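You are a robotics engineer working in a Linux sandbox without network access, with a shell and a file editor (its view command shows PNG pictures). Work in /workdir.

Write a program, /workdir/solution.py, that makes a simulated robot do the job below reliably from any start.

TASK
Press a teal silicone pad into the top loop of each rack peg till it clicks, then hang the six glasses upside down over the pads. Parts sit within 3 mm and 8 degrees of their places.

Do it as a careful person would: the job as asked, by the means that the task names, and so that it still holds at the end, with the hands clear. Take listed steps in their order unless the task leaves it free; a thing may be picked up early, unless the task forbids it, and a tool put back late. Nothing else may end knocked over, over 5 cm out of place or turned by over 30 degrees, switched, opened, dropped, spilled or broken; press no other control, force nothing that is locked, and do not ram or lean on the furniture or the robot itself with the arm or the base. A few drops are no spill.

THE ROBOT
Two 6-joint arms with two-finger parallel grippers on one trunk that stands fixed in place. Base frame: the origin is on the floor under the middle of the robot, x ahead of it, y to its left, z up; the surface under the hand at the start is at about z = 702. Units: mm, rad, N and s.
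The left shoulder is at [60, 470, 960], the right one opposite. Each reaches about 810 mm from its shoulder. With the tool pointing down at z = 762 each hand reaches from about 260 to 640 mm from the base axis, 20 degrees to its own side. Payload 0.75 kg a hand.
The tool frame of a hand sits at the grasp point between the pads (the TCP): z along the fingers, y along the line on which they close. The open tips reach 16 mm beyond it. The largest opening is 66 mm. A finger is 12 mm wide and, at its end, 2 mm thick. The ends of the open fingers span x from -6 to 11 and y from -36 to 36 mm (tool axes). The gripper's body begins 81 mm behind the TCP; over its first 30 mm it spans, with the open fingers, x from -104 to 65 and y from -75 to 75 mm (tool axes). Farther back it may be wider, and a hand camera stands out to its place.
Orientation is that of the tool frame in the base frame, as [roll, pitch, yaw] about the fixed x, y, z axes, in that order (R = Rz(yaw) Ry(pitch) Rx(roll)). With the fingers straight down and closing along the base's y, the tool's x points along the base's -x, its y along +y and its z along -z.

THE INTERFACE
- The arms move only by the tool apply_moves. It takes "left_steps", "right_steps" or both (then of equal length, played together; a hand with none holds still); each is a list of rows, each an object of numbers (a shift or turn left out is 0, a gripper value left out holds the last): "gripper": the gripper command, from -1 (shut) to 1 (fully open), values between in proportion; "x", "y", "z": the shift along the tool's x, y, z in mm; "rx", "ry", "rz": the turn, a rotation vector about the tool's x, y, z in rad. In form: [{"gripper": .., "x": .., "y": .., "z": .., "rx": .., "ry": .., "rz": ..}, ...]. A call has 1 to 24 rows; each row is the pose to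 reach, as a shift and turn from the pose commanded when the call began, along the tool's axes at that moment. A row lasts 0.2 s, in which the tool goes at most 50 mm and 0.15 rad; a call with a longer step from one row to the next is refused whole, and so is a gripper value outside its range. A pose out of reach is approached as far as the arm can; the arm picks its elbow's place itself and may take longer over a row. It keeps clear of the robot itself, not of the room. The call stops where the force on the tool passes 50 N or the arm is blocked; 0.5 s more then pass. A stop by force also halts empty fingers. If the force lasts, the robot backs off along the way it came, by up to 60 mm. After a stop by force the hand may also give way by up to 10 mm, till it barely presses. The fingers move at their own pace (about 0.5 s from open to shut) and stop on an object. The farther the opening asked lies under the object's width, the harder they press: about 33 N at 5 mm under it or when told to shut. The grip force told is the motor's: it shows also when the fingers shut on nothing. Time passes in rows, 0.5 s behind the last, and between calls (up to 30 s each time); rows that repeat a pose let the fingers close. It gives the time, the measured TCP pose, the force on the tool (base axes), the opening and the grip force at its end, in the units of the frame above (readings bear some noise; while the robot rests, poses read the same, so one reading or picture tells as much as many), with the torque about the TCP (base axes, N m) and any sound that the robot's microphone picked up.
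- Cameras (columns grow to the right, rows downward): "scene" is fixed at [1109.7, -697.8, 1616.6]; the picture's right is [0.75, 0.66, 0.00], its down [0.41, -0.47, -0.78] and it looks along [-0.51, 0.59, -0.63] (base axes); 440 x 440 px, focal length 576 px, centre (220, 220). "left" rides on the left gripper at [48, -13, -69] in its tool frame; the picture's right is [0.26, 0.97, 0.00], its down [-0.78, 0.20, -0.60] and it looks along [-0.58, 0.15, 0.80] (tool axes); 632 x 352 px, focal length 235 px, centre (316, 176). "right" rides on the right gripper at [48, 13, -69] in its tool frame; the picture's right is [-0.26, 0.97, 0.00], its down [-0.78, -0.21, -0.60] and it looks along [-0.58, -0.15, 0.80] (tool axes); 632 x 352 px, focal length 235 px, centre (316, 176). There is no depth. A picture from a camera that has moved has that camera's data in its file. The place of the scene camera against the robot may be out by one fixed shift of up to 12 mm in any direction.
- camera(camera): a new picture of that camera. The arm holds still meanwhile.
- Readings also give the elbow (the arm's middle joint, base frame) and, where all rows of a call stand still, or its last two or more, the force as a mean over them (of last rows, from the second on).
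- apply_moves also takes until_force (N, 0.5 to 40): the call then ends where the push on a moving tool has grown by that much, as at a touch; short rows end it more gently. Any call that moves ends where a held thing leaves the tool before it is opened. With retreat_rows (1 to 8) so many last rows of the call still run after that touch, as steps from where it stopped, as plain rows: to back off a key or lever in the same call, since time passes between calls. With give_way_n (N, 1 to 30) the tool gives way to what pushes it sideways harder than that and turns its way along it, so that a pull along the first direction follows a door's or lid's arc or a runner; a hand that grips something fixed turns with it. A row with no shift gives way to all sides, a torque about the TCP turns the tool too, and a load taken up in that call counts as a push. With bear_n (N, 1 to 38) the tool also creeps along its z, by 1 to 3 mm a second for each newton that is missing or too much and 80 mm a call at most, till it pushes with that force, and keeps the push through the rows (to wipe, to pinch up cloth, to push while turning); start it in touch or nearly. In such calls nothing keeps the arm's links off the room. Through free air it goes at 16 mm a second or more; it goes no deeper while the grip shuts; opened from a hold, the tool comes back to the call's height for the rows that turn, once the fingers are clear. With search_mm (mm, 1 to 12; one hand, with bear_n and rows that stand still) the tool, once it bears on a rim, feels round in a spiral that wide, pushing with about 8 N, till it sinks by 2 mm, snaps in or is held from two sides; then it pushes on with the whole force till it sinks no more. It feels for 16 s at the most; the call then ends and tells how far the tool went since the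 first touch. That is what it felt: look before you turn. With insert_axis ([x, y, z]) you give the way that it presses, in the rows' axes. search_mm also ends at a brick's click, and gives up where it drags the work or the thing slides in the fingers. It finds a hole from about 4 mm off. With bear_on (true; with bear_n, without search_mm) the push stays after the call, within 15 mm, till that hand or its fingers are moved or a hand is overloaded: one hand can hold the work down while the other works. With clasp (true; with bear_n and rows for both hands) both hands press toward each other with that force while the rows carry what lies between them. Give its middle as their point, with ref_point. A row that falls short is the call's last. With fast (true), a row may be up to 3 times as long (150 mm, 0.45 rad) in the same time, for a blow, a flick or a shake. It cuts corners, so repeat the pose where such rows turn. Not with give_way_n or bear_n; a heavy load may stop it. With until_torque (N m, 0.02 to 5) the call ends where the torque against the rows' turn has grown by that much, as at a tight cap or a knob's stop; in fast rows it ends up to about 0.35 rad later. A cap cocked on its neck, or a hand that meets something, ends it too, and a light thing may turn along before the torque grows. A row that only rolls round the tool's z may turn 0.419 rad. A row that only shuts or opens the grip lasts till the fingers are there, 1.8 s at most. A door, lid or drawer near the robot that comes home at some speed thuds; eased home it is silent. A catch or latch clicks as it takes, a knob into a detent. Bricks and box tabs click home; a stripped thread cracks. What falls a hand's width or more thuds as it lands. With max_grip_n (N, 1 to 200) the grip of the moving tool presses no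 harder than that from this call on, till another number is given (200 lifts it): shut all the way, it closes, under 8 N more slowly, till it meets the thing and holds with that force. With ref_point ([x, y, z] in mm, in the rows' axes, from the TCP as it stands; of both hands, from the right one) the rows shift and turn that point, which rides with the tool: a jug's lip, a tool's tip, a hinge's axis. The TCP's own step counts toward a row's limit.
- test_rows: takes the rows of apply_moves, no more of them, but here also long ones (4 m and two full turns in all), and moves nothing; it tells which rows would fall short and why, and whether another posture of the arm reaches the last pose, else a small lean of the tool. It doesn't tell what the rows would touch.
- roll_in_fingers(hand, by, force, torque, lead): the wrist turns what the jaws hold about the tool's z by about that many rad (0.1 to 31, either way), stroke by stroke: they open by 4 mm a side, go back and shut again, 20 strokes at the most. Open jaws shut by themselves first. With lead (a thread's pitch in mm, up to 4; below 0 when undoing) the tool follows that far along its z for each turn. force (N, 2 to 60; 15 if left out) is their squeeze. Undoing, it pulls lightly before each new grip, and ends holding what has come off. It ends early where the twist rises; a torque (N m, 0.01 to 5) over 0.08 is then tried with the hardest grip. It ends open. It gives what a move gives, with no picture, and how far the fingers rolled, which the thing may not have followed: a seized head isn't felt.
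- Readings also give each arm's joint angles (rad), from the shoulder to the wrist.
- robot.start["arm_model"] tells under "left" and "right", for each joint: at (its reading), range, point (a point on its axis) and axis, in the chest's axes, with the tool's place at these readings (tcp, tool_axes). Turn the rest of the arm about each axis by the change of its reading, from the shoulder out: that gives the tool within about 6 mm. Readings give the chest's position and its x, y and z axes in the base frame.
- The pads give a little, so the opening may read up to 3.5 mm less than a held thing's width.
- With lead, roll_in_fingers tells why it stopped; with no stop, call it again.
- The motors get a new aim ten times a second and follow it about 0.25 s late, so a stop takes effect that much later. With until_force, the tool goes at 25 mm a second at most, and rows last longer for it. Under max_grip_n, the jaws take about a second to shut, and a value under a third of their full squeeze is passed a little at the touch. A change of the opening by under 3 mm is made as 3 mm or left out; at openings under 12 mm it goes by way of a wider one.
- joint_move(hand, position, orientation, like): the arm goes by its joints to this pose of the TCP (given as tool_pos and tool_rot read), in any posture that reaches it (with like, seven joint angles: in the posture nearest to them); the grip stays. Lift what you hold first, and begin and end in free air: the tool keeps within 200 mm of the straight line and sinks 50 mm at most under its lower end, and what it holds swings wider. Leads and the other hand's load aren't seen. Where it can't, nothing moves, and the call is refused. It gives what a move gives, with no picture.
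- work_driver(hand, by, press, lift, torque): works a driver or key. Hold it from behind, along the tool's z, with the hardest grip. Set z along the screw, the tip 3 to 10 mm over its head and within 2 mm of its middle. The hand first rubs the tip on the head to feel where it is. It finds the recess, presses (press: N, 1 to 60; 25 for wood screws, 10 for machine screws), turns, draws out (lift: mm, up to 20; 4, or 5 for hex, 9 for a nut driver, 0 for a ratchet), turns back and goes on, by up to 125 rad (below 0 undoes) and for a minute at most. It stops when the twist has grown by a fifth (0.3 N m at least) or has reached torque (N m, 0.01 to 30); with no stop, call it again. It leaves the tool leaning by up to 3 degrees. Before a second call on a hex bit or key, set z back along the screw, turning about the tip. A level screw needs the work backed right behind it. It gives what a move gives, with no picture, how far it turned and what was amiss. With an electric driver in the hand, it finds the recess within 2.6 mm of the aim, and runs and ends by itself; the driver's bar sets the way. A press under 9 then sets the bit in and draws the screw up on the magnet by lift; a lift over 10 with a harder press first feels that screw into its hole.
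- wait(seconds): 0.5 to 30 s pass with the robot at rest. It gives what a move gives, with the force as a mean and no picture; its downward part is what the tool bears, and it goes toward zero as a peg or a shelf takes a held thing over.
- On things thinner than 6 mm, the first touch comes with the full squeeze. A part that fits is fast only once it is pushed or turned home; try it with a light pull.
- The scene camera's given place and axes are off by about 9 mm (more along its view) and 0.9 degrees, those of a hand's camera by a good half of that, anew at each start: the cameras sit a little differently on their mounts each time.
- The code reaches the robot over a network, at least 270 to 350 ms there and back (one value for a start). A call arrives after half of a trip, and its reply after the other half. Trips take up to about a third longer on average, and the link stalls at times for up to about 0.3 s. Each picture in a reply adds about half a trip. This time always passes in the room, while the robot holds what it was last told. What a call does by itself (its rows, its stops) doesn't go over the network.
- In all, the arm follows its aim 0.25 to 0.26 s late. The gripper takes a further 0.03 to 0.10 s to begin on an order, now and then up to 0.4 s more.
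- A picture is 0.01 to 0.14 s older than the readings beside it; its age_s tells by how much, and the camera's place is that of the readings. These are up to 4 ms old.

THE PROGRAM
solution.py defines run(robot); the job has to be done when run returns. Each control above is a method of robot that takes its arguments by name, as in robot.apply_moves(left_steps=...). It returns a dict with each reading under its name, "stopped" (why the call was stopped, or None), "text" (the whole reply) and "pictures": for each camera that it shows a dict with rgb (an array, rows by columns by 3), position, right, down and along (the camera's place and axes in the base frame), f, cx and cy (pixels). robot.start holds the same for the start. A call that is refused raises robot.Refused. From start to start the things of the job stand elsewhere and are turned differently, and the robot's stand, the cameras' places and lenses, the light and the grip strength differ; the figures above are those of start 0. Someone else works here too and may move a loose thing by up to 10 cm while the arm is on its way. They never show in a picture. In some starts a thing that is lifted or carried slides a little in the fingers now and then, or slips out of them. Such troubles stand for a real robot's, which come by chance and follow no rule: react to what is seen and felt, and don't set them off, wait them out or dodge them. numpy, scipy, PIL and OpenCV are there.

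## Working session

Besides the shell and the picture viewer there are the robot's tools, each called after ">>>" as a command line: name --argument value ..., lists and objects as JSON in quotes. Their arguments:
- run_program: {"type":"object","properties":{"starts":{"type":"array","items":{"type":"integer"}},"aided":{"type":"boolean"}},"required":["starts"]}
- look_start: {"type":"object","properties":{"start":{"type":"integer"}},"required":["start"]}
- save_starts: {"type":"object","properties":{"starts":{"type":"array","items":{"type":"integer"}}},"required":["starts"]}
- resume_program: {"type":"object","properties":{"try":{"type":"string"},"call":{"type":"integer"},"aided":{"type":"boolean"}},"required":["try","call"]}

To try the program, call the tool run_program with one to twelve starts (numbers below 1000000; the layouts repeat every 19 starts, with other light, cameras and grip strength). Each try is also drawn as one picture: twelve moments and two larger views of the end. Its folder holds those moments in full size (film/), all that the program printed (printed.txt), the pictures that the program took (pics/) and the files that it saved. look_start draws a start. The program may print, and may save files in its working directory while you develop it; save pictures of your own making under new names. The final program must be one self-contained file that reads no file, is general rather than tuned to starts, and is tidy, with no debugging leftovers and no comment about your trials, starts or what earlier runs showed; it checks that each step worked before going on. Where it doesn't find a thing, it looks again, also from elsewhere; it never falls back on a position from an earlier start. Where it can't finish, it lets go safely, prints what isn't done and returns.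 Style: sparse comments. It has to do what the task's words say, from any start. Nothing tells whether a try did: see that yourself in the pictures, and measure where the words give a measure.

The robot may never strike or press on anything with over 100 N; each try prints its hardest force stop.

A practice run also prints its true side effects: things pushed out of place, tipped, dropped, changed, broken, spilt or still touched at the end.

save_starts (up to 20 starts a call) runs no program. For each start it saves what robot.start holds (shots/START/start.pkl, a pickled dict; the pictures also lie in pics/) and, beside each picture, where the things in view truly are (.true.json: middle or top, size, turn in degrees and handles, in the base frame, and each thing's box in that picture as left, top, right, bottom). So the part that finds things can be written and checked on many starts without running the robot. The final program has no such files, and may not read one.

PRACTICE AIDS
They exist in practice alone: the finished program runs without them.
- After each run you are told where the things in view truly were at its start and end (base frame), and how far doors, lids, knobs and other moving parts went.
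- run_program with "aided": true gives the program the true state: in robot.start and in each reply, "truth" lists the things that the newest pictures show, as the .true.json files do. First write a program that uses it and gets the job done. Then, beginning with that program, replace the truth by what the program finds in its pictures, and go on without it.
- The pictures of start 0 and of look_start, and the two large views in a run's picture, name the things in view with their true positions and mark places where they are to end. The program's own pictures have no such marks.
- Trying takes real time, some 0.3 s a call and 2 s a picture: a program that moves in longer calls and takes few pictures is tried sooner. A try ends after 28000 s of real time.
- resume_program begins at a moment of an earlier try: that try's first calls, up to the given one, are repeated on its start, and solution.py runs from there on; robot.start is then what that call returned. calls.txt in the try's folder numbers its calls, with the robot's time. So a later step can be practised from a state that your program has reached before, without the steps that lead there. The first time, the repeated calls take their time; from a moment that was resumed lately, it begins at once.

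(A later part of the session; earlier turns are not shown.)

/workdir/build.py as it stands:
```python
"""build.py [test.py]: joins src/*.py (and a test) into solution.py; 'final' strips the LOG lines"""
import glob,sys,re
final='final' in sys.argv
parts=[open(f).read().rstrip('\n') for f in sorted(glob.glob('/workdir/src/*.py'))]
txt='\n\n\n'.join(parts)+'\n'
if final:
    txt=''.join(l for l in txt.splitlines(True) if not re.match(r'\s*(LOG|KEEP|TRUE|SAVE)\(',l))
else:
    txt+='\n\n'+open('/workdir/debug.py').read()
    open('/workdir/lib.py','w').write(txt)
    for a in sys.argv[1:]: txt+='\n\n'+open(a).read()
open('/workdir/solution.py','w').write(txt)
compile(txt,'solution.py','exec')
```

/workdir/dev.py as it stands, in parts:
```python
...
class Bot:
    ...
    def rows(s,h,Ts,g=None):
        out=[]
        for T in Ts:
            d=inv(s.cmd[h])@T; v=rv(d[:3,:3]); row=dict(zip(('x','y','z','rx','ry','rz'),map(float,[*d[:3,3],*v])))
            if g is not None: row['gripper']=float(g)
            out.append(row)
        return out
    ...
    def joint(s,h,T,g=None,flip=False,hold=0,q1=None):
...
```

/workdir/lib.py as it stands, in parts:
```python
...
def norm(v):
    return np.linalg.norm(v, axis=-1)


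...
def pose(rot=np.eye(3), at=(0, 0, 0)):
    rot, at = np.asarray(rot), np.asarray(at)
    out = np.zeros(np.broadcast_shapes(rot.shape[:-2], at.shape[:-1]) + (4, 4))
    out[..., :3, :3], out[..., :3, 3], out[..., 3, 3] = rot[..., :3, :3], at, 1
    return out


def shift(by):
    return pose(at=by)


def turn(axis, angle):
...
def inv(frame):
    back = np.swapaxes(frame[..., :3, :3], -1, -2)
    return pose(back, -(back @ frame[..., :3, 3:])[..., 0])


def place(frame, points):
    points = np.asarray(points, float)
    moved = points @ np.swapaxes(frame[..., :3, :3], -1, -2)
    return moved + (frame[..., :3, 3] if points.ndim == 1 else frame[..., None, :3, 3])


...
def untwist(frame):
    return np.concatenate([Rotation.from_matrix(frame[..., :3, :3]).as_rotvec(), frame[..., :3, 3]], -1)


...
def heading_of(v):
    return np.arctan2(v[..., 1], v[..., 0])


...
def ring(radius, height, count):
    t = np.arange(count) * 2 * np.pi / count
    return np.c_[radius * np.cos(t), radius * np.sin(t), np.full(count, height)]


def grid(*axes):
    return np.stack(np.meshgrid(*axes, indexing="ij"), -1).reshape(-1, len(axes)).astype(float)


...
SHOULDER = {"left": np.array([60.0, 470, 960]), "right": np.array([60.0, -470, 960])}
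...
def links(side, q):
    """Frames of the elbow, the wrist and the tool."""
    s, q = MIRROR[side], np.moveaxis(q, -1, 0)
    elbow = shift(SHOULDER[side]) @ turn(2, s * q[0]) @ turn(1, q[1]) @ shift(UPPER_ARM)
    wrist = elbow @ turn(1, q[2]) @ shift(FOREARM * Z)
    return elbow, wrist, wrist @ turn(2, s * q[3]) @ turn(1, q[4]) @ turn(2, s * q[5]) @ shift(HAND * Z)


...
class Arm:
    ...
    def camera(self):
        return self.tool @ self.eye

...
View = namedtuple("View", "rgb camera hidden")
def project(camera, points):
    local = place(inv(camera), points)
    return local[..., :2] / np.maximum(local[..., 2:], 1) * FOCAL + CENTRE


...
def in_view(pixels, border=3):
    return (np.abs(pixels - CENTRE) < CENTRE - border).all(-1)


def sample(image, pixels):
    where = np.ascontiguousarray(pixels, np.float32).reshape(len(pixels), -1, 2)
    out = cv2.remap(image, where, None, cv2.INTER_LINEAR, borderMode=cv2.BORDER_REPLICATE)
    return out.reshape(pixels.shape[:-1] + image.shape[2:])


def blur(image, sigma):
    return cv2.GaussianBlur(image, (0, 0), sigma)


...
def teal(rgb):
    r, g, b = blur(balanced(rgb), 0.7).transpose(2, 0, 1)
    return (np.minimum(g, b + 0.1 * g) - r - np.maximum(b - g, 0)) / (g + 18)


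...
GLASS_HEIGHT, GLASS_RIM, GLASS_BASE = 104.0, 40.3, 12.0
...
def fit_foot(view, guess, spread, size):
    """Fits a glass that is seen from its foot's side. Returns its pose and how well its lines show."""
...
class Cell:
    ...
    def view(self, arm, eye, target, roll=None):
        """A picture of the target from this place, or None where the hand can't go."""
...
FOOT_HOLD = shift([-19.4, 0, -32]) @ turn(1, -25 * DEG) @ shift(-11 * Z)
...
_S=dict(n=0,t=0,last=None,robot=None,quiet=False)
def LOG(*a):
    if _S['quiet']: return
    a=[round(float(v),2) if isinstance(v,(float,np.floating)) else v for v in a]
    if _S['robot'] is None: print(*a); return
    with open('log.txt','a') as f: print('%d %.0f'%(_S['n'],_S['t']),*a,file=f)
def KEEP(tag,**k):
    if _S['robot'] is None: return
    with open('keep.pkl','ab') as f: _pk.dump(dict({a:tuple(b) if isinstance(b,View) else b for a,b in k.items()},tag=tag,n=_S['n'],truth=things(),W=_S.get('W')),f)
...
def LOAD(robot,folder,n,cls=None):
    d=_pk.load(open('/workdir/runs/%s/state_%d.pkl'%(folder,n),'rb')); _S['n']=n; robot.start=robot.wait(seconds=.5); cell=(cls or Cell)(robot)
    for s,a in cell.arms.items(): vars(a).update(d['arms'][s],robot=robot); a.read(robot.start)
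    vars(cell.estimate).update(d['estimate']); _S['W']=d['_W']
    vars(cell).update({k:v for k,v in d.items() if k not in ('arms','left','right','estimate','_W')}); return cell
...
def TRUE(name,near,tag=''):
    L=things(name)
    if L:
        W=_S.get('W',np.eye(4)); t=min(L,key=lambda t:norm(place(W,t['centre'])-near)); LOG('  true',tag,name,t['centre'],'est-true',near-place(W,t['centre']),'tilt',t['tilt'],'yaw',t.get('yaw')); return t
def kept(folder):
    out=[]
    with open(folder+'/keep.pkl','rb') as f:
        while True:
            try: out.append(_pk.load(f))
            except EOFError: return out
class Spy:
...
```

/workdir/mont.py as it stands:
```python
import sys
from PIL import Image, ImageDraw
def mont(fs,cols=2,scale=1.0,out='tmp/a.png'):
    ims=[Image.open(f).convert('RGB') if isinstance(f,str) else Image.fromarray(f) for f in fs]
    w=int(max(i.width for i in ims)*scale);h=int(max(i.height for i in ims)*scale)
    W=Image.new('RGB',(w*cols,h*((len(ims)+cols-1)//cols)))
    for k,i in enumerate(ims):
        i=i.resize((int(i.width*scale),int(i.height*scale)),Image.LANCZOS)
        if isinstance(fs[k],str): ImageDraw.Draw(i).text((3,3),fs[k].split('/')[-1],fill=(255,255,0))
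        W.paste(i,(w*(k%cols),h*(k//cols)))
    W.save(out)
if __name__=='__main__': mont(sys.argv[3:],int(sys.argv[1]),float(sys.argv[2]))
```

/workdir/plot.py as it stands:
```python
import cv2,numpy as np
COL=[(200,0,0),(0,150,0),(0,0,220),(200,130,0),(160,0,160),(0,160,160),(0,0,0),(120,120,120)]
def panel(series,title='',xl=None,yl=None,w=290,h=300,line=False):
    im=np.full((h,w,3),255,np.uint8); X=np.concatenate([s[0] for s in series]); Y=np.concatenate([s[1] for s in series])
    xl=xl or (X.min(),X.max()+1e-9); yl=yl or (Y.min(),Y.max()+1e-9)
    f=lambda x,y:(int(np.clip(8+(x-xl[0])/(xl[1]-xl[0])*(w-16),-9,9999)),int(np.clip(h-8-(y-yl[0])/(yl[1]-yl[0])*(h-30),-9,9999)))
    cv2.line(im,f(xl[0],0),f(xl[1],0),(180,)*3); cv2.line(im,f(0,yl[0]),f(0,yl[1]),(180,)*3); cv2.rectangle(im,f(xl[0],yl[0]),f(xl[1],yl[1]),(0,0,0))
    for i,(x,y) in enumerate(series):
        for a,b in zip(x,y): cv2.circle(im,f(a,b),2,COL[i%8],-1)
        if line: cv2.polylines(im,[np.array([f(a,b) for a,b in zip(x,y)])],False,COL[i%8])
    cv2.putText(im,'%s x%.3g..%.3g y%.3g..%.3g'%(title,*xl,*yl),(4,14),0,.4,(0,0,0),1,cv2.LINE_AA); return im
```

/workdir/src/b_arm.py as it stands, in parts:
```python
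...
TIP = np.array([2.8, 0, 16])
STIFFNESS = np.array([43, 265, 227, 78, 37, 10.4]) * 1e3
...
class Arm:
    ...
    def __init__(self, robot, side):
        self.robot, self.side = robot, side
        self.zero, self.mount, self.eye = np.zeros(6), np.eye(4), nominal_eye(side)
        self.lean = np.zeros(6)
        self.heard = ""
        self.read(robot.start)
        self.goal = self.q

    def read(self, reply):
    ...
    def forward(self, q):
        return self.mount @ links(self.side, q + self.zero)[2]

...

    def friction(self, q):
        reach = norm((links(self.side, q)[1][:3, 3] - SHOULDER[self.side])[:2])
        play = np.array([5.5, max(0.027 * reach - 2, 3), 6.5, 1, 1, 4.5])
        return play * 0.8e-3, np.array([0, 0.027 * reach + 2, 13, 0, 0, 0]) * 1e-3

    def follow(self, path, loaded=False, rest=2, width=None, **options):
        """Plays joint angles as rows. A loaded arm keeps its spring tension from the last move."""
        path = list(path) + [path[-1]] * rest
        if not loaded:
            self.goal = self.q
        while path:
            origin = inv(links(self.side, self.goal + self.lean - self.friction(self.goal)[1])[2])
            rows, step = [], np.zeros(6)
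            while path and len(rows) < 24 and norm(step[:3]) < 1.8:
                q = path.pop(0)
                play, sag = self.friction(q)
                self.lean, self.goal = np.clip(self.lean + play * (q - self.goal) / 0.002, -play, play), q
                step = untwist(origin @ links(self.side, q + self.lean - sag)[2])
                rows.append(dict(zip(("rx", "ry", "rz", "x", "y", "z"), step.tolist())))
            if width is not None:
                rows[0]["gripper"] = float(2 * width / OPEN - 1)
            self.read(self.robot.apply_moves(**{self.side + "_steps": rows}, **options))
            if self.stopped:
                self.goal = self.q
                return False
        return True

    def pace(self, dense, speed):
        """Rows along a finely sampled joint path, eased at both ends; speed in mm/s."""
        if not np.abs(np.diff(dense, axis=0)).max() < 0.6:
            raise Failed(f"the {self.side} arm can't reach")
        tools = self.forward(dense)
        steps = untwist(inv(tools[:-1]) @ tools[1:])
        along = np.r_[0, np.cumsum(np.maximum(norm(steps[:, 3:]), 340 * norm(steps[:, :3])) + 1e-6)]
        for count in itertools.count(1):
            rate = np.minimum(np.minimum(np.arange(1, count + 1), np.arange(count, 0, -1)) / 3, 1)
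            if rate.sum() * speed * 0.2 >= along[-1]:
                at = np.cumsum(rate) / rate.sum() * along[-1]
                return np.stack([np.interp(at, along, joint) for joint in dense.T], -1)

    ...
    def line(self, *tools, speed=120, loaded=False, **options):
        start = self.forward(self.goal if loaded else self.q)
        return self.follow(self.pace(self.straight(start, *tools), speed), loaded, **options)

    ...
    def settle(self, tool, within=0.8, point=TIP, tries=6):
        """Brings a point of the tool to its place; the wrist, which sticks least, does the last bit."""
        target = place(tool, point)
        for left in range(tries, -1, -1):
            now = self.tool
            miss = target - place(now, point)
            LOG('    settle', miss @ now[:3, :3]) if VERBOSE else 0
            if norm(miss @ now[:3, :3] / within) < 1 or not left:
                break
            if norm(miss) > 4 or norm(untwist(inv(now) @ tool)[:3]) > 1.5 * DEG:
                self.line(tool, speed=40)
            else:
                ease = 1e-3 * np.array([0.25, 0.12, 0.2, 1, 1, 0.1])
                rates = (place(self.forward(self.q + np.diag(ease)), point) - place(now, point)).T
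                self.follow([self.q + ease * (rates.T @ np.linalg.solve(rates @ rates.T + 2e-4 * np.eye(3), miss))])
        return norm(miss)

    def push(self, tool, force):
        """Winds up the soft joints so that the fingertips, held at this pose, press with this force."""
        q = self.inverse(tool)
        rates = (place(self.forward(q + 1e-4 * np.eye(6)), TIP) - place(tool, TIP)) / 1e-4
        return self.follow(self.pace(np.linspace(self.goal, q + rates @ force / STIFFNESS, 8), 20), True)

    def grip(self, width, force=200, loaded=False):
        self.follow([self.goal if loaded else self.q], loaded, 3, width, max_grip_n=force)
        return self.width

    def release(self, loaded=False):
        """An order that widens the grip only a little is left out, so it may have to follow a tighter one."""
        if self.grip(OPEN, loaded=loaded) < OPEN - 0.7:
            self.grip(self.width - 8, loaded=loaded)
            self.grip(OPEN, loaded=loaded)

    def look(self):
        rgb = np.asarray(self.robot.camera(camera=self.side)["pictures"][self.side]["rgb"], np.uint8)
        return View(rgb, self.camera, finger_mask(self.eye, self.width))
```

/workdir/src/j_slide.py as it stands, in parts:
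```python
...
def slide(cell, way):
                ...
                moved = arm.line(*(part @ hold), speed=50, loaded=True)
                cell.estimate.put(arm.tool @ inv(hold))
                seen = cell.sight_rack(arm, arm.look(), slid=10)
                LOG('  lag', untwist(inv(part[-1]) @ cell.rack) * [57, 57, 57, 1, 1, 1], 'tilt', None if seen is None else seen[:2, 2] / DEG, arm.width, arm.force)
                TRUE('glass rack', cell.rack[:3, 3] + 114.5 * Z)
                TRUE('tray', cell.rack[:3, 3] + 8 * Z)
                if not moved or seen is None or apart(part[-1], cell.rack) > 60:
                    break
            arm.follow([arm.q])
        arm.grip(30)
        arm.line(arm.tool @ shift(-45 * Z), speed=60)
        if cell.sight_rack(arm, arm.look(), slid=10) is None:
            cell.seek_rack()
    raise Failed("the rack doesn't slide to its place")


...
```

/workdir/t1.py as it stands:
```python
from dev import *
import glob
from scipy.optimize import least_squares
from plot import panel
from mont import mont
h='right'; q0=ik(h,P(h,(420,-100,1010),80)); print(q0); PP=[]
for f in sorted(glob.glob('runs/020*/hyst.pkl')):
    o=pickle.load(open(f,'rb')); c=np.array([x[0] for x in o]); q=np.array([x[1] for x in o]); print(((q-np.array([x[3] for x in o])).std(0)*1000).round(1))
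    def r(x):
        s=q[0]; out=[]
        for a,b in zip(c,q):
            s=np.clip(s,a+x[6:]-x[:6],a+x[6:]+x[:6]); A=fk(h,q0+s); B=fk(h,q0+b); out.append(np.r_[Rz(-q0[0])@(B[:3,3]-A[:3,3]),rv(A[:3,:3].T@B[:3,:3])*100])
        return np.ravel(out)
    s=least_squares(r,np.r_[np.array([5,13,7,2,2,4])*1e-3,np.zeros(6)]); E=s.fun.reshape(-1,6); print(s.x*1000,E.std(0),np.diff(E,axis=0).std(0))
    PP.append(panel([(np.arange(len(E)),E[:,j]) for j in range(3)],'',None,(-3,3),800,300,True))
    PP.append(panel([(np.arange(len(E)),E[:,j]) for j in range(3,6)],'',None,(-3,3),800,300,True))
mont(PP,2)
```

View /workdir/tmp/a.png

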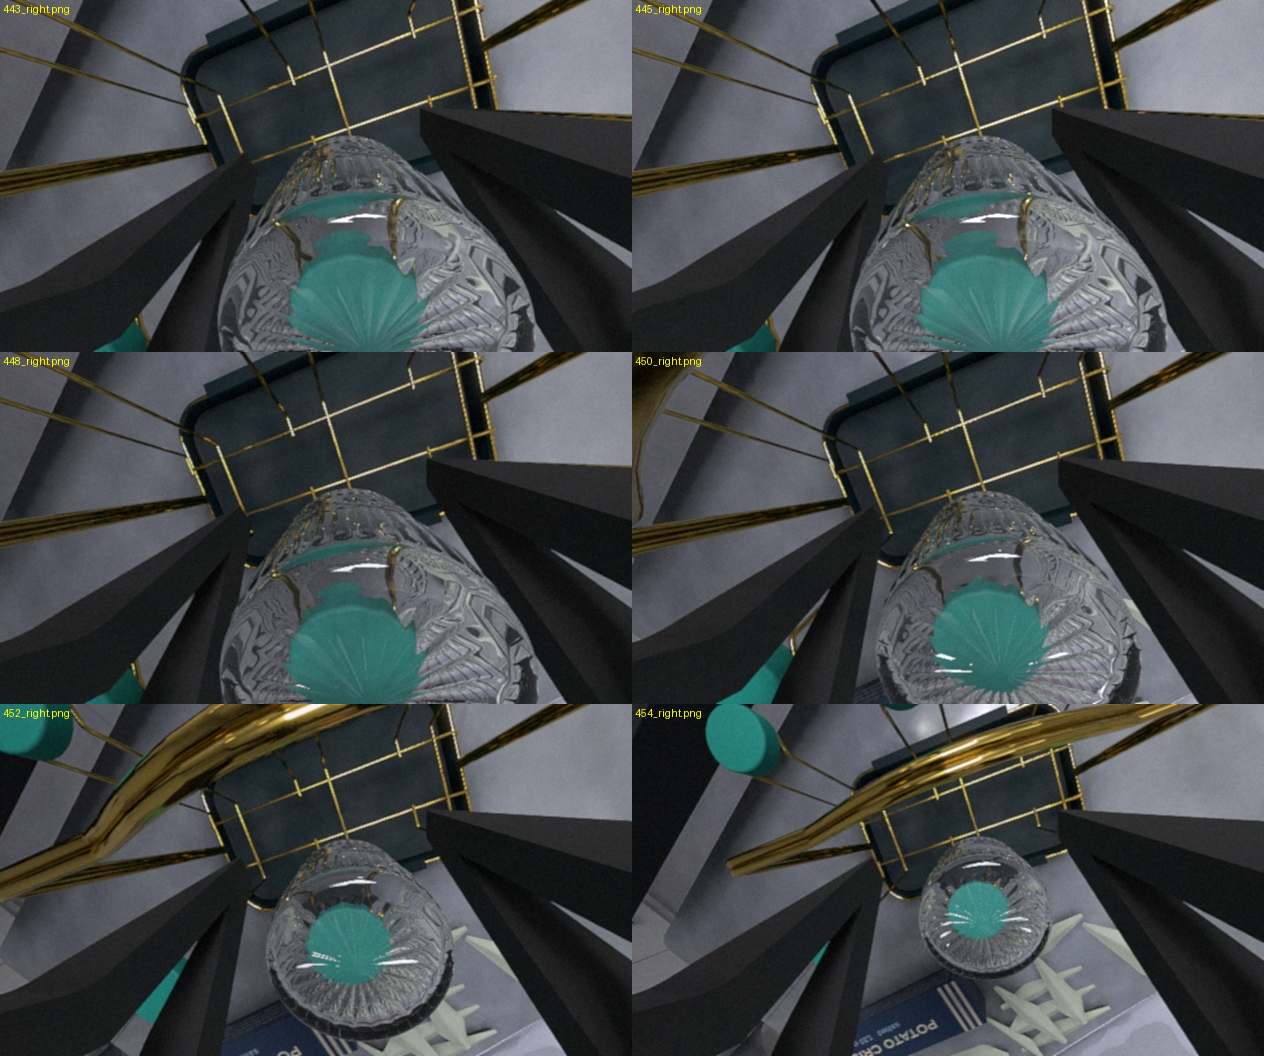

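```bash
cd /workdir && cat > t/hung.py <<'E'
import sys,glob,time; sys.path.insert(0,'/workdir')
from lib import *
from mont import mont
def rect(v,T,h=7.5,k=5,R=40):
    g=grid(np.arange(-R*k,R*k)/k,np.arange(-R*k,R*k)/k,[h])[:,[1,0,2]]
    px=project(v.camera,place(T,g)).reshape(2*R*k,2*R*k,2)
    im=sample(v.rgb,px)*in_view(px,0)[...,None]; im=(255*(im/255.)**.75).astype(np.uint8)
    e=place(inv(T),v.camera[:3,3])
    for (r,z),col in zip(((34.75,5.25),(0,3),(16.5,h)),((255,0,0),(255,255,0),(255,0,255))):
        P=ring(r,z,24); P=e+(P-e)*(h-e[2])/(z-e[2])
        for p in P: cv2.circle(im,tuple(int(x) for x in (p[:2]+R)*k),1,col,-1)
    return im
if __name__=='__main__':
  ims=[]
  for k in kept(sorted(glob.glob('/workdir/runs/'+sys.argv[1]+'*'))[-1]):
    if k['tag'] in sys.argv[2:]:
        v=View(*k['view']); T,q=fit_foot(v,k['guess'],(.02,.02,.001,4,4,1),1); print(k['tag'],untwist(inv(k['guess'])@T)*[57,57,57,1,1,1],round(q,2),place(inv(T),v.camera[:3,3]), 'true off',T[:3,:3].T@[-5,1,0]); ims.append(rect(v,T))
  mont(ims[-8:],4)
E
python t/hung.py 040 hung
```

```text
hung [-0.72 -0.92  0.01 -2.84  1.18  0.6 ] 0.48 [ 45.85   6.66 -38.77] true off [ 4.74 -1.88 -0.11]
hung [ 0.37 -0.05  0.   -4.54  3.03  2.4 ] 0.45 [ 48.99   3.86 -50.74] true off [ 4.74 -1.87 -0.01]
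hung [-0.41 -0.55  0.   -2.42 -0.61 -0.75] 0.54 [ 48.98   4.62 -74.9 ] true off [ 4.75 -1.86  0.02]
hung [ 0.01 -0.06 -0.   -3.61  2.32 -0.18] 0.51 [  48.22    5.43 -112.68] true off [ 4.74 -1.88  0.01]
```

View /workdir/tmp/a.png

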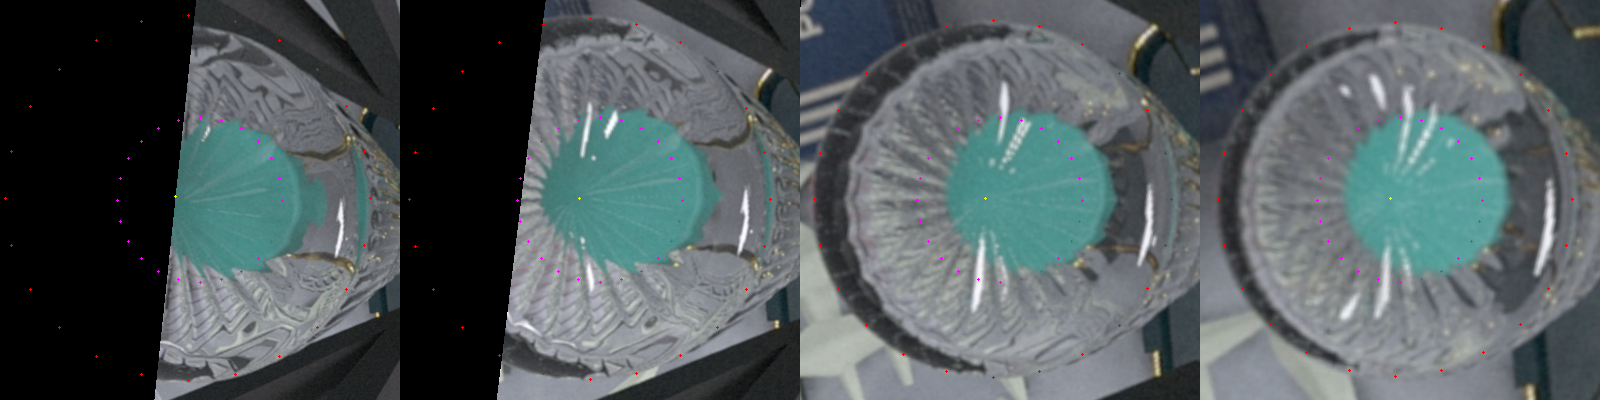

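```bash
cd /workdir && python - <<'E'
s=open('src/b_arm.py').read()
s=s.replace('''        self.lean = np.zeros(6)
        self.heard = ""
''','''        self.lean, self.heard, self.glass = np.zeros(6), "", None
''')
s=s.replace('''    def friction(self, q):
        reach = norm((links(self.side, q)[1][:3, 3] - SHOULDER[self.side])[:2])
        play = np.array([5.5, max(0.027 * reach - 2, 3), 6.5, 1, 1, 4.5])
        return play * 0.8e-3, np.array([0, 0.027 * reach + 2, 13, 0, 0, 0]) * 1e-3
''','''    def rates(self, q, point):
        """How a point of the tool moves with each joint."""
        return (place(self.forward(q + 1e-4 * np.eye(6)), point) - place(self.forward(q), point)) / 1e-4

    def friction(self, q):
        """By how much each joint sticks, and by how much it sags."""
        reach = norm((links(self.side, q)[1][:3, 3] - SHOULDER[self.side])[:2])
        play = np.array([5.5, max(0.027 * reach - 2, 3), 6.5, 1, 1, 4.5]) * 0.8e-3
        sag = np.array([0, 0.027 * reach + 2, 13, 0, 0, 0]) * 1e-3
        if self.glass is not None:
            sag -= GLASS_WEIGHT * self.rates(q, place(self.glass, 40 * Z))[:, 2] / STIFFNESS
        return play, sag
''')
s=s.replace('''                rates = (place(self.forward(self.q + np.diag(ease)), point) - place(now, point)).T
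                self.follow([self.q + ease * (rates.T @ np.linalg.solve(rates @ rates.T + 2e-4 * np.eye(3), miss))])
''','''                rates = self.rates(self.q, point).T * ease
                step = ease * (rates.T @ np.linalg.solve(rates @ rates.T + 2e-4 * np.eye(3), miss))
                self.follow([np.where(ease == ease.max(), self.goal, self.q) + step])
''')
s=s.replace('''        rates = (place(self.forward(q + 1e-4 * np.eye(6)), TIP) - place(tool, TIP)) / 1e-4
        return self.follow(self.pace(np.linspace(self.goal, q + rates @ force / STIFFNESS, 8), 20), True)
''','''        return self.follow(self.pace(np.linspace(self.goal, q + self.rates(q, TIP) @ force / STIFFNESS, 8), 20), True)
''')
# the origin of the rows is the last command itself
s=s.replace('''            origin = inv(links(self.side, self.goal + self.lean - self.friction(self.goal)[1])[2])
''','''            origin = inv(links(self.side, self.goal + self.lean - self.sag)[2])
''')
print(s[s.index('    def follow'):s.index('    def pace')])
E
grep -n "commanded\|origin" dev.py t1.py t2.py | head; sed -n 1,12p runs/040_start0/calls.txt | cut -c1-200; tail -5 runs/040_start0/calls.txt | cut -c1-300
```

```text
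    def follow(self, path, loaded=False, rest=2, width=None, **options):
        """Plays joint angles as rows. A loaded arm keeps its spring tension from the last move."""
        path = list(path) + [path[-1]] * rest
        if not loaded:
            self.goal = self.q
        while path:
            origin = inv(links(self.side, self.goal + self.lean - self.sag)[2])
            rows, step = [], np.zeros(6)
            while path and len(rows) < 24 and norm(step[:3]) < 1.8:
                q = path.pop(0)
                play, sag = self.friction(q)
                self.lean, self.goal = np.clip(self.lean + play * (q - self.goal) / 0.002, -play, play), q
                step = untwist(origin @ links(self.side, q + self.lean - sag)[2])
                rows.append(dict(zip(("rx", "ry", "rz", "x", "y", "z"), step.tolist())))
            if width is not None:
                rows[0]["gripper"] = float(2 * width / OPEN - 1)
            self.read(self.robot.apply_moves(**{self.side + "_steps": rows}, **options))
            if self.stopped:
                self.goal = self.q
                return False
        return True


1 2.7 s apply_moves
2 4.5 s apply_moves
3 4.8 s camera
4 6.8 s apply_moves
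5 7.1 s camera
6 9.0 s apply_moves
7 9.3 s camera
8 12.5 s apply_moves
9 15.5 s apply_moves
10 17.3 s apply_moves
11 17.6 s camera
12 20.4 s apply_moves
397 789.7 s camera
398 792.8 s apply_moves
399 793.1 s camera
400 796.6 s apply_moves
401 796.9 s camera
```

```bash
cd /workdir && python - <<'E'
s=open('src/b_arm.py').read()
s=s.replace('''    def friction(self, q):
''','''    def rates(self, q, point):
        """How a point of the tool moves with each joint."""
        return (place(self.forward(q + 1e-4 * np.eye(6)), point) - place(self.forward(q), point)) / 1e-4

    def friction(self, q):
        """By how much each joint sticks, and by how much it sags."""
''')
s=s.replace('''                rates = (place(self.forward(self.q + np.diag(ease)), point) - place(now, point)).T
''','''                rates = self.rates(self.q, point).T * ease
''')
s=s.replace('''        rates = (place(self.forward(q + 1e-4 * np.eye(6)), TIP) - place(tool, TIP)) / 1e-4
        return self.follow(self.pace(np.linspace(self.goal, q + rates @ force / STIFFNESS, 8), 20), True)
''','''        return self.follow(self.pace(np.linspace(self.goal, q + self.rates(q, TIP) @ force / STIFFNESS, 8), 20), True)

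    def relax(self):
        self.follow([self.q], loaded=True)
''')
s=s.replace('''    def push(self''','''    def trim(self, point, target):
        """Brings a point of the tool over the target by the wrist alone, so that the other joints keep their way."""
        for _ in range(4):
            miss = (target - place(self.tool, point))[:2]
            LOG('    trim', miss) if VERBOSE else 0
            if norm(miss) < 0.4:
                break
            rates = self.rates(self.q, point)[:, :2] * np.c_[[0, 0, 0, 1, 1, 0]]
            self.follow([self.q + np.clip(rates @ np.linalg.solve(rates.T @ rates + 200 * np.eye(2), miss), -0.05, 0.05)])

    def push(self''')
s=s.replace('''        """Plays joint angles as rows. A loaded arm keeps its spring tension from the last move."""''','''        """Plays joint angles as rows, counted from where the arm is or, if it is loaded, from its last goal."""''')
open('src/b_arm.py','w').write(s)
s=open('src/j_slide.py').read()
s=s.replace("arm.follow([arm.q])","arm.relax()"); open('src/j_slide.py','w').write(s)
E
cat > t/e8.py <<'E'
def show(tag,G):
    t=TRUE('embossed',place(G,52*Z),tag)
def run(robot):
    global VERBOSE
    robot=Spy(robot); c=LOAD(robot,'039_start0',363); L,R=c.left,c.right; K=[57,57,57,1,1,1]
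    held=FOOT_HOLD; G0=shift([-2.5,0,0])@c.G; pt=place(held,GLASS_BASE*Z); VERBOSE=True
    for off in ((0,0),(3,0),(-3,0),(0,3),(0,-3),(-6,0),(1.5,0),(0,0)):
        G=G0@shift([*off,0]); LOG('=====',off)
        R.line(shift(12*Z)@G@inv(held),speed=50); R.line(shift(5*Z)@G@inv(held),speed=12); R.trim(pt,G[:3,3])
        R.line(shift(-14*Z)@R.tool,speed=7,until_force=3.5); LOG('touch',place(R.tool,pt)-place(G,GLASS_BASE*Z),R.force)
        KEEP('ingrip',view=R.look(),guess=R.tool@held); show('in',R.tool@held)
        R.release(); t0=R.tool; g=t0@held
        for up in (35,75):
            R.line(shift(up*Z)@t0,speed=40); KEEP('hung',view=R.look(),guess=g)
        show('out',g)
        R.line(shift(g[:3,3]+125*Z-R.camera[:3,3])@R.tool); KEEP('above',view=R.look(),guess=g)
        VERBOSE=False
        for back in (75,35,15,0):
            tool=g@shift(-back*Z)@inv(FOOT_HOLD); R.line(tool,speed=40)
            if back<75: R.settle(tool,1.0,FOOT_HOLD[:3,3])
            if back==35: g,q=fit_foot(R.look(),pose(G,g[:3,3]),(.01,.01,.001,3,3,1.5),c.size)
        held=inv(R.tool)@g; LOG('regrip',untwist(inv(FOOT_HOLD)@held)*K,R.grip(0)); held=FOOT_HOLD; R.look(); show('re',g); VERBOSE=True
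E
python build.py t/e8.py
```

```text
(no output)
```

>>> resume_program --try "039_start0" --call 363 --aided true

```text
start 0: the program ran to its end; ended at 1094 s after 220 calls; force stops 0; side effects: drip tray was pushed out of place; glass is still touched; picture: runs/041_start0/film.png
truly, at the start (base frame, mm): embossed glass middle [382.0, 405.0, 754.0], turned -75.0 degrees; embossed glass middle [507.0, 433.0, 754.0], turned -70.0 degrees; embossed glass middle [414.0, 233.0, 754.0], turned -18.0 degrees; embossed glass middle [552.0, 224.0, 754.0], turned 31.0 degrees; embossed glass middle [694.0, 382.0, 754.0], turned 76.0 degrees; embossed glass middle [756.0, 221.0, 754.0], turned -162.0 degrees; silicone pad middle [433.0, -37.0, 709.0], turned 77.0 degrees; silicone pad middle [472.0, -287.0, 709.0], turned -97.0 degrees; silicone pad middle [320.0, -17.0, 709.0], turned -104.0 degrees; silicone pad middle [406.0, -137.0, 709.0], turned 27.0 degrees; silicone pad middle [473.0, -222.0, 709.0], turned 86.0 degrees; silicone pad middle [531.0, -302.0, 709.0], turned -85.0 degrees; glass rack middle [574.0, 17.0, 816.0], turned -85.0 degrees; drip tray middle [574.0, 17.0, 709.0], turned -85.0 degrees; folded paper middle [580.0, -283.0, 707.0], its own corners [[577.0, -220.0, 714.0], [576.0, -346.0, 702.0], [583.0, -346.0, 702.0], [583.0, -220.0, 714.0]], 100% lying open
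truly, at the end (base frame, mm): embossed glass middle [381.0, 404.0, 754.0], turned -78.0 degrees; embossed glass middle [439.0, -267.0, 836.0], turned -147.0 degrees; embossed glass middle [414.0, 233.0, 754.0], turned -18.0 degrees; embossed glass middle [552.0, 224.0, 754.0], turned 31.0 degrees; embossed glass middle [694.0, 382.0, 754.0], turned 76.0 degrees; embossed glass middle [756.0, 221.0, 754.0], turned -162.0 degrees; silicone pad middle [283.0, -289.0, 871.0], turned -145.0 degrees; silicone pad middle [396.0, -349.0, 871.0], turned -25.0 degrees; silicone pad middle [485.0, -183.0, 871.0], turned -157.0 degrees; silicone pad middle [372.0, -123.0, 871.0], turned 28.0 degrees; glass rack middle [388.0, -229.0, 816.0], turned -118.0 degrees; drip tray middle [386.0, -229.0, 709.0], turned -118.0 degrees; folded paper middle [580.0, -283.0, 707.0], its own corners [[577.0, -220.0, 714.0], [576.0, -346.0, 702.0], [583.0, -346.0, 702.0], [583.0, -220.0, 714.0]], 100% lying open; folded paper middle [629.0, -329.0, 705.0], its own corners [[642.0, -268.0, 702.0], [611.0, -388.0, 709.0], [618.0, -390.0, 709.0], [647.0, -270.0, 702.0]], 100% lying open; folded paper middle [643.0, -311.0, 709.0], its own corners [[582.0, -304.0, 707.0], [671.0, -334.0, 707.0], [676.0, -298.0, 704.0], [583.0, -298.0, 707.0]], 100% lying open; folded paper middle [645.0, -365.0, 712.0], its own corners [[581.0, -373.0, 713.0], [710.0, -364.0, 714.0], [710.0, -357.0, 714.0], [580.0, -368.0, 712.0]], 100% lying open
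```

```bash
cd /workdir && ./L | sed 's/ true / /; s/embossed//; s/yaw.*//' | cut -c1-130
```

```text
/workdir/runs/041_start0
364 747 ===== (0, 0)
366 753 trim [0.01 -0.75]
367 754 trim [1.54 0.21]
368 756 trim [0.02 -0.26]
369 758 ! stopped in row 6 (right hand): the force on the tool changed by as much as was asked; the commanded pose now lies on the
369 758 touch [-0.77 -0.17 1.13] [-4.8 -2.8 -1.3]
370 758 in  [439.0, -269.0, 837.0] est-true [-2.98 4.15 1.73] tilt 178 
375 766 out  [440.0, -268.0, 836.0] est-true [-3.86 2.73 2.45] tilt 180 
384 783 regrip [-0.13 -0.06 -0.21 0.26 0.29 0.66] 62.1
385 783 re  [440.0, -268.0, 836.0] est-true [-2.63 2.5 2.89] tilt 180 
385 783 ===== (3, 0)
387 788 trim [0.4 0.23]
388 789 trim [0.4 0.23]
389 791 trim [0.31 0.13]
390 792 ! stopped in row 3 (right hand): the force on the tool changed by as much as was asked; the commanded pose now lies on the
390 792 touch [-0.22 -0. 3.55] [-2.3 -2.3 -0.4]
391 792 in  [437.0, -266.0, 838.0] est-true [-2.82 3.12 3.15] tilt 179 
396 800 out  [437.0, -266.0, 836.0] est-true [-2.56 3.92 5.29] tilt 180 
420 838 regrip [0.1 0.36 0.22 0.61 -0.19 -0.81] 62.6
421 838 re  [437.0, -266.0, 836.0] est-true [-2.77 2.79 2.63] tilt 180 
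421 838 ===== (-3, 0)
423 842 trim [-0.1 0.22]
424 845 ! stopped in row 8 (right hand): the force on the tool changed by as much as was asked; the commanded pose now lies on the
424 845 touch [1.61 0. 3.11] [-1.5 -0.9 -1.1]
425 845 in  [442.0, -268.0, 839.0] est-true [-0.85 1.81 1.71] tilt 180 
430 852 out  [442.0, -268.0, 836.0] est-true [-0.81 0.93 4.89] tilt 180 
448 882 regrip [0.04 0.29 -0.16 0.3 0.28 -0.46] 62.4
449 882 re  [442.0, -268.0, 836.0] est-true [-2.12 2.46 2.6 ] tilt 180 
449 882 ===== (0, 3)
451 886 trim [-0.31 -0.26]
452 888 trim [0.84 0.29]
453 889 trim [0.47 0.2 ]
454 891 trim [0.47 0.2 ]
456 894 ! stopped in row 4 (right hand): the force on the tool changed by as much as was asked; the commanded pose now lies on the
456 894 touch [0.82 0.66 3.72] [-0.2 0. -1.5]
457 894 in  [442.0, -263.0, 839.0] est-true [-2.3 1.71 2.32] tilt 179 
462 901 out  [441.0, -264.0, 836.0] est-true [-1.76 2.69 5.48] tilt 180 
478 928 regrip [-0.4 0.47 0.75 -0.51 0.29 -0.24] 62.1
479 928 re  [441.0, -264.0, 836.0] est-true [-2.2 2.82 2.68] tilt 180 
479 928 ===== (0, -3)
481 933 trim [0.48 0.65]
482 934 trim [-0.29 0.16]
483 936 ! stopped in row 6 (right hand): the force on the tool changed by as much as was asked; the commanded pose now lies on the
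483 936 touch [-0.65 -0.2 4.91] [-3.5 -1.4 -2.5]
484 936 in  [438.0, -269.0, 840.0] est-true [-3.51 1.94 2.51] tilt 179 
489 944 out  [438.0, -270.0, 836.0] est-true [-4.07 2.87 6.63] tilt 180 
507 974 regrip [-0.21 -0.2 -0.11 0.74 0.02 -0.42] 62.4
508 974 re  [438.0, -270.0, 836.0] est-true [-2.53 2.33 2.69] tilt 180 
508 974 ===== (-6, 0)
510 978 trim [-1.18 -0.36]
511 979 trim [0.66 0.66]
512 981 trim [-0.54 0.44]
513 982 trim [-0.62 0.37]
515 986 ! stopped in row 10 (right hand): the force on the tool changed by as much as was asked; the commanded pose now lies on th
515 986 touch [0.22 0.91 1.03] [-0.9 -1.1 -2.1]
516 986 in  [444.0, -269.0, 837.0] est-true [-2.12 2.39 1.63] tilt 179 
521 994 out  [444.0, -269.0, 836.0] est-true [-3.18 2.12 2.81] tilt 180 
535 1018 regrip [-0.25 0.08 -0.11 0.68 0.5 0.32] 62.6
536 1018 re  [444.0, -270.0, 836.0] est-true [-2.63 3.05 2.59] tilt 180 
536 1018 ===== (1.5, 0)
538 1022 trim [0.54 0.02]
539 1023 trim [0.52 -0. ]
540 1025 trim [0.52 -0. ]
541 1026 trim [-0.14 -0.22]
542 1028 ! stopped in row 3 (right hand): the force on the tool changed by as much as was asked; the commanded pose now lies on th
542 1028 touch [0.74 0.46 4.8 ] [-1.3 0. -1.1]
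543 1028 in  [439.0, -265.0, 840.0] est-true [-2.29 1.63 2.4 ] tilt 179 
548 1035 out  [438.0, -265.0, 836.0] est-true [-0.71 2.68 6.59] tilt 180 
558 1054 regrip [-0.29 0.32 0.17 0.61 0.41 -0.37] 62.6
559 1054 re  [438.0, -266.0, 836.0] est-true [-2.14 2.94 2.72] tilt 180 
559 1054 ===== (0, 0)
561 1058 trim [-1.3 0.27]
562 1060 trim [-0.32 0.17]
563 1063 ! stopped in row 12 (right hand): the force on the tool changed by as much as was asked; the commanded pose now lies on t
563 1063 touch [-0.31 -0.73 1.39] [-5.1 -0.2 -0.3]
564 1063 in  [439.0, -267.0, 837.0] est-true [-2.34 1.99 1.99] tilt 179 
569 1071 out  [438.0, -267.0, 836.0] est-true [-1.32 1.4 2.63] tilt 180 
582 1093 regrip [-0.08 -0.08 0.01 0.49 0.03 -0.03] 62.6
583 1093 re  [439.0, -267.0, 836.0] est-true [-2.69 2.03 2.55] tilt 180 
```

```bash
cd /workdir && cat > t/hung2.py <<'E'
import sys,glob,time,pickle; sys.path.insert(0,'/workdir'); sys.path.insert(0,'/workdir/t')
from lib import *
from mont import mont
from hung import rect
D=[];ims=[]
for k in kept('/workdir/runs/041_start0'):
    v=View(*k['view']); G=k['guess']
    if k['tag']=='ingrip': T,q=fit_foot(v._replace(hidden=v.hidden&False),G,(.01,.03,.001,1.5,.3,.7),1)
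    else: G=pose(turn(2,heading_of(G[:3,0]))@turn(0,np.pi),np.r_[G[:2,3],890.6+k['W'][2,3]]); T,q=fit_foot(v,G,(.003,.003,.001,3,3,1),1)
    t=min([t for t in k['truth'] if 'embossed' in t['name']],key=lambda t:norm(np.subtract(t['centre'],(440,-267,836))))
    off=T[:3,:3].T@(np.array([440,-267,836])-t['centre'])
    print(k['tag'],untwist(inv(G)@T)*[57,57,57,1,1,1],round(q,2),place(inv(T),v.camera[:3,3]),'true',off); D.append((k['tag'],tuple(v),T,off)); ims.append(rect(v,T,10,k=3,R=32))
pickle.dump(D,open('/workdir/tmp/hung.pkl','wb'))
mont([ims[4*j+i] for i in range(4) for j in range(8)],8)
E
python t/hung2.py
```

```text
ingrip [ 1.02  0.63 -0.   -1.34  0.25  0.1 ] 0.52 [ 48.09   4.9  -39.28] true [0.22 2.24 0.96]
hung [ 0.05  0.1   0.   -1.73  0.52  0.19] 0.54 [ 47.57   7.61 -75.8 ] true [0.54 0.84 0.  ]
hung [-0.02  0.13  0.01 -1.91  0.04 -0.08] 0.52 [  48.87    5.26 -113.76] true [0.54 0.84 0.  ]
above [ 0.03 -0.02  0.   -2.58  0.25 -0.3 ] 0.54 [   1.51   -2.02 -127.63] true [ 0.54  0.84 -0.  ]
ingrip [ 0.03 -0.19 -0.01 -0.11  0.08  1.38] 0.55 [ 46.28   5.76 -41.16] true [-3.06  0.77  2.02]
hung [ 0.06  0.02 -0.   -0.49 -0.62  0.19] 0.53 [ 46.75   6.65 -77.1 ] true [-3.06  0.78 -0.  ]
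hung [ 0.01  0.16 -0.01 -1.03 -0.93  0.52] 0.48 [  47.97    6.16 -119.42] true [-3.06  0.78 -0.01]
above [ 0.05  0.03 -0.   -0.99 -0.93 -0.53] 0.51 [   1.93    0.23 -129.38] true [-3.06  0.78 -0.  ]
ingrip [ 0.53  0.24 -0.    0.97  0.28 -0.21] 0.6 [ 45.51   5.21 -39.27] true [ 2.22 -0.23  3.  ]
hung [ 0.04  0.15 -0.02  1.3   0.71 -0.01] 0.53 [ 44.69   5.84 -78.02] true [ 2.22 -0.25  0.01]
hung [ 0.04  0.19  0.01  1.31  0.36 -0.01] 0.49 [  46.14    3.99 -116.37] true [ 2.22 -0.25  0.01]
above [-0.07 -0.09 -0.    0.54  0.55 -0.69] 0.54 [   0.42    0.05 -128.97] true [ 2.22 -0.25 -0.  ]
ingrip [ 0.19 -0.06 -0.01  0.67  0.18  0.32] 0.58 [ 45.6    5.56 -40.01] true [-0.46 -4.46  2.98]
hung [-0.01  0.01 -0.01 -0.34  0.3   0.3 ] 0.53 [ 46.51   5.92 -77.85] true [-0.78 -3.06 -0.  ]
hung [-0.04  0.25 -0.03 -0.76 -0.08  0.07] 0.47 [  48.27    5.48 -118.01] true [-0.78 -3.06 -0.01]
above [-0.01 -0.01  0.   -1.    0.17 -0.32] 0.54 [   2.05   -0.53 -129.55] true [-0.79 -3.06 -0.  ]
ingrip [-0.39  0.21 -0.   -0.57  0.02  0.32] 0.6 [ 47.03   6.11 -39.73] true [-0.61  2.72  4.03]
hung [-0.05  0.01  0.   -1.69  0.61 -0.08] 0.53 [ 47.14   5.99 -80.18] true [-0.04  3.61  0.  ]
hung [-0.1   0.11  0.   -1.66  0.18  0.05] 0.5 [  48.57    4.9  -118.85] true [-0.04  3.61  0.01]
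above [-0.03  0.03  0.   -2.19  0.03 -0.26] 0.53 [   2.65   -0.49 -130.04] true [-0.04  3.61  0.  ]
ingrip [ 0.14 -0.37  0.    0.46  0.19  0.36] 0.57 [ 45.59   5.57 -40.3 ] true [ 4.44 -0.52  1.  ]
hung [-0.03  0.08  0.01 -0.26  0.84  0.43] 0.55 [ 46.33   5.   -75.7 ] true [ 4.44 -0.51  0.01]
hung [-0.08  0.15  0.01 -0.21  0.47  0.01] 0.51 [  46.27    5.6  -115.34] true [ 4.44 -0.51  0.01]
above [ 0.01  0.01  0.01 -1.08  0.52 -0.18] 0.53 [   1.84   -2.39 -126.1 ] true [ 4.44 -0.51  0.  ]
ingrip [ 0.06 -0.09 -0.    0.65  0.17  0.7 ] 0.57 [ 45.6    5.64 -40.39] true [-1.88 -1.15  4.02]
hung [-0.02 -0.04  0.01  0.23 -0.42  0.2 ] 0.51 [ 46.79   5.71 -78.54] true [-2.77 -0.59  0.  ]
hung [-0.08  0.11 -0.    0.08 -0.91  0.39] 0.5 [  47.49    6.19 -119.45] true [-2.77 -0.59 -0.01]
above [-0.03 -0.06 -0.01 -0.34 -0.76 -0.44] 0.54 [  -0.05    1.2  -130.84] true [-2.77 -0.59  0.  ]
ingrip [-0.04  0.1  -0.01  0.67  0.16  0.22] 0.55 [ 45.71   5.74 -39.75] true [-0.84  0.54  1.  ]
hung [ 0.03  0.08 -0.    0.7   0.22  0.73] 0.52 [ 44.9    6.42 -76.67] true [-1.68  1.09 -0.  ]
hung [-0.02  0.14 -0.01  0.45  0.18  0.03] 0.5 [  46.03    4.88 -113.62] true [-1.68  1.09 -0.  ]
above [ 0.01 -0.    0.   -0.15  0.55  0.07] 0.52 [   0.83   -0.6  -129.28] true [-1.68  1.09 -0.  ]
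```

View /workdir/tmp/a.png

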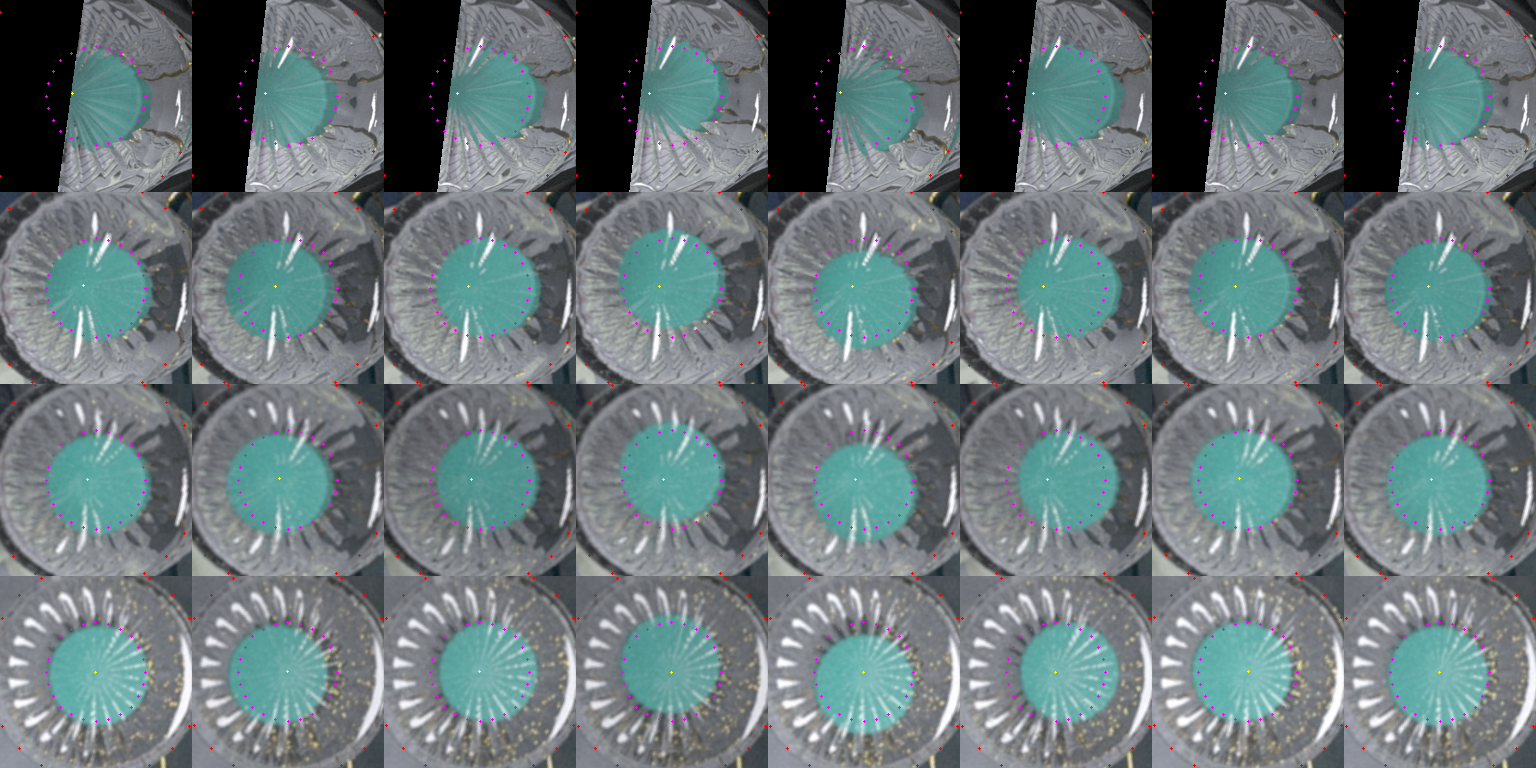

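```bash
cd /workdir && cat >> src/f_glass.py <<'E'


def pad_under(view, glass, size):
    """The way from a glass's axis to the pad that shows through its foot, or None."""
    colour = blur(np.float32(np.clip((teal(view.rgb) - 0.18) * 10, -1, 1)), 1)
    offsets = grid(np.arange(-14, 14, 0.25), np.arange(-14, 14, 0.25), [0])
    inner, outer = (project(inv(glass) @ view.camera, offsets[:, None] + size * np.vstack([ring(r, DEPTH, 40) for r in radii]))
                    for radii in ((14, 15, 16), (17, 18, 19)))
    shown = in_view(inner) & in_view(outer)
    score = ((sample(colour, inner) - sample(colour, outer)) * shown).sum(1) / (2 * shown.sum(1) + 10)
    LOG('   under', score.max())
    if score.max() < 0.35:
        return None
    return glass[:3, :3] @ offsets[score > 0.95 * score.max()].mean(0)


DEPTH = 10
E
python build.py; cat > t/hung3.py <<'E'
import sys,glob,time,pickle; sys.path.insert(0,'/workdir')
from lib import *
import lib
lib._S['quiet']=True
D=pickle.load(open('/workdir/tmp/hung.pkl','rb'))
for d in (10,11):
  lib.DEPTH=d; t=time.time()
  O=np.array([T[:3,:3].T@pad_under(View(*v),T,1) for tag,v,T,off in D]).reshape(8,4,3)[...,:2]
  print(d,(time.time()-t)/32); print(np.c_[(O[:,:3]-O[:,3:]).reshape(8,-1),O[:,3],[x[3][:2] for x in D[3::4]]])
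lib._S['quiet']=False
for tag,v,T,off in D[:4]: pad_under(View(*v),T,1)
E
python t/hung3.py
```

```text
10 0.2025207206606865
[[ 0.67  0.22  0.16 -0.18  0.2   0.36  0.3   1.01  0.54  0.84]
 [ 2.86  0.29 -0.04 -0.03  0.51  0.49 -3.87  0.62 -3.06  0.78]
 [ 1.47  0.11  0.02 -0.05  0.03  0.28  2.27 -0.23  2.22 -0.25]
 [ 2.35  0.44  0.14 -0.48  0.79  0.07 -1.   -2.88 -0.79 -3.06]
 [ 2.27 -1.01  0.06  0.03  0.18  0.35 -0.25  3.68 -0.04  3.61]
 [ 0.55 -0.37 -0.15 -0.21 -0.27  0.23  4.25 -0.12  4.44 -0.51]
 [ 3.07  0.17 -0.02  0.01  0.17  0.24 -2.46 -0.25 -2.77 -0.59]
 [ 2.02 -0.2  -0.1  -0.01  0.3   0.62 -1.25  1.   -1.68  1.09]]
11 0.19763951748609543
[[ 0.14  0.22 -0.48 -0.21 -0.18  0.36  0.29  1.    0.54  0.84]
 [ 2.38  0.17 -0.74 -0.1   0.14  0.49 -3.96  0.61 -3.06  0.78]
 [ 1.03  0.03 -0.46 -0.13 -0.32  0.25  2.27 -0.23  2.22 -0.25]
 [ 2.32  0.22 -0.38 -0.57  0.44  0.03 -1.07 -2.89 -0.79 -3.06]
 [ 1.77 -0.83 -0.5  -0.1  -0.17  0.32 -0.29  3.75 -0.04  3.61]
 [-0.09 -0.47 -0.72 -0.33 -0.57  0.21  4.25 -0.12  4.44 -0.51]
 [ 2.32  0.09 -0.77  0.   -0.29  0.27 -2.5  -0.32 -2.77 -0.59]
 [ 1.4  -0.3  -0.72 -0.1  -0.16  0.54 -1.27  1.05 -1.68  1.09]]
   under 0.62
   under 0.63
   under 0.63
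   under 0.72
```

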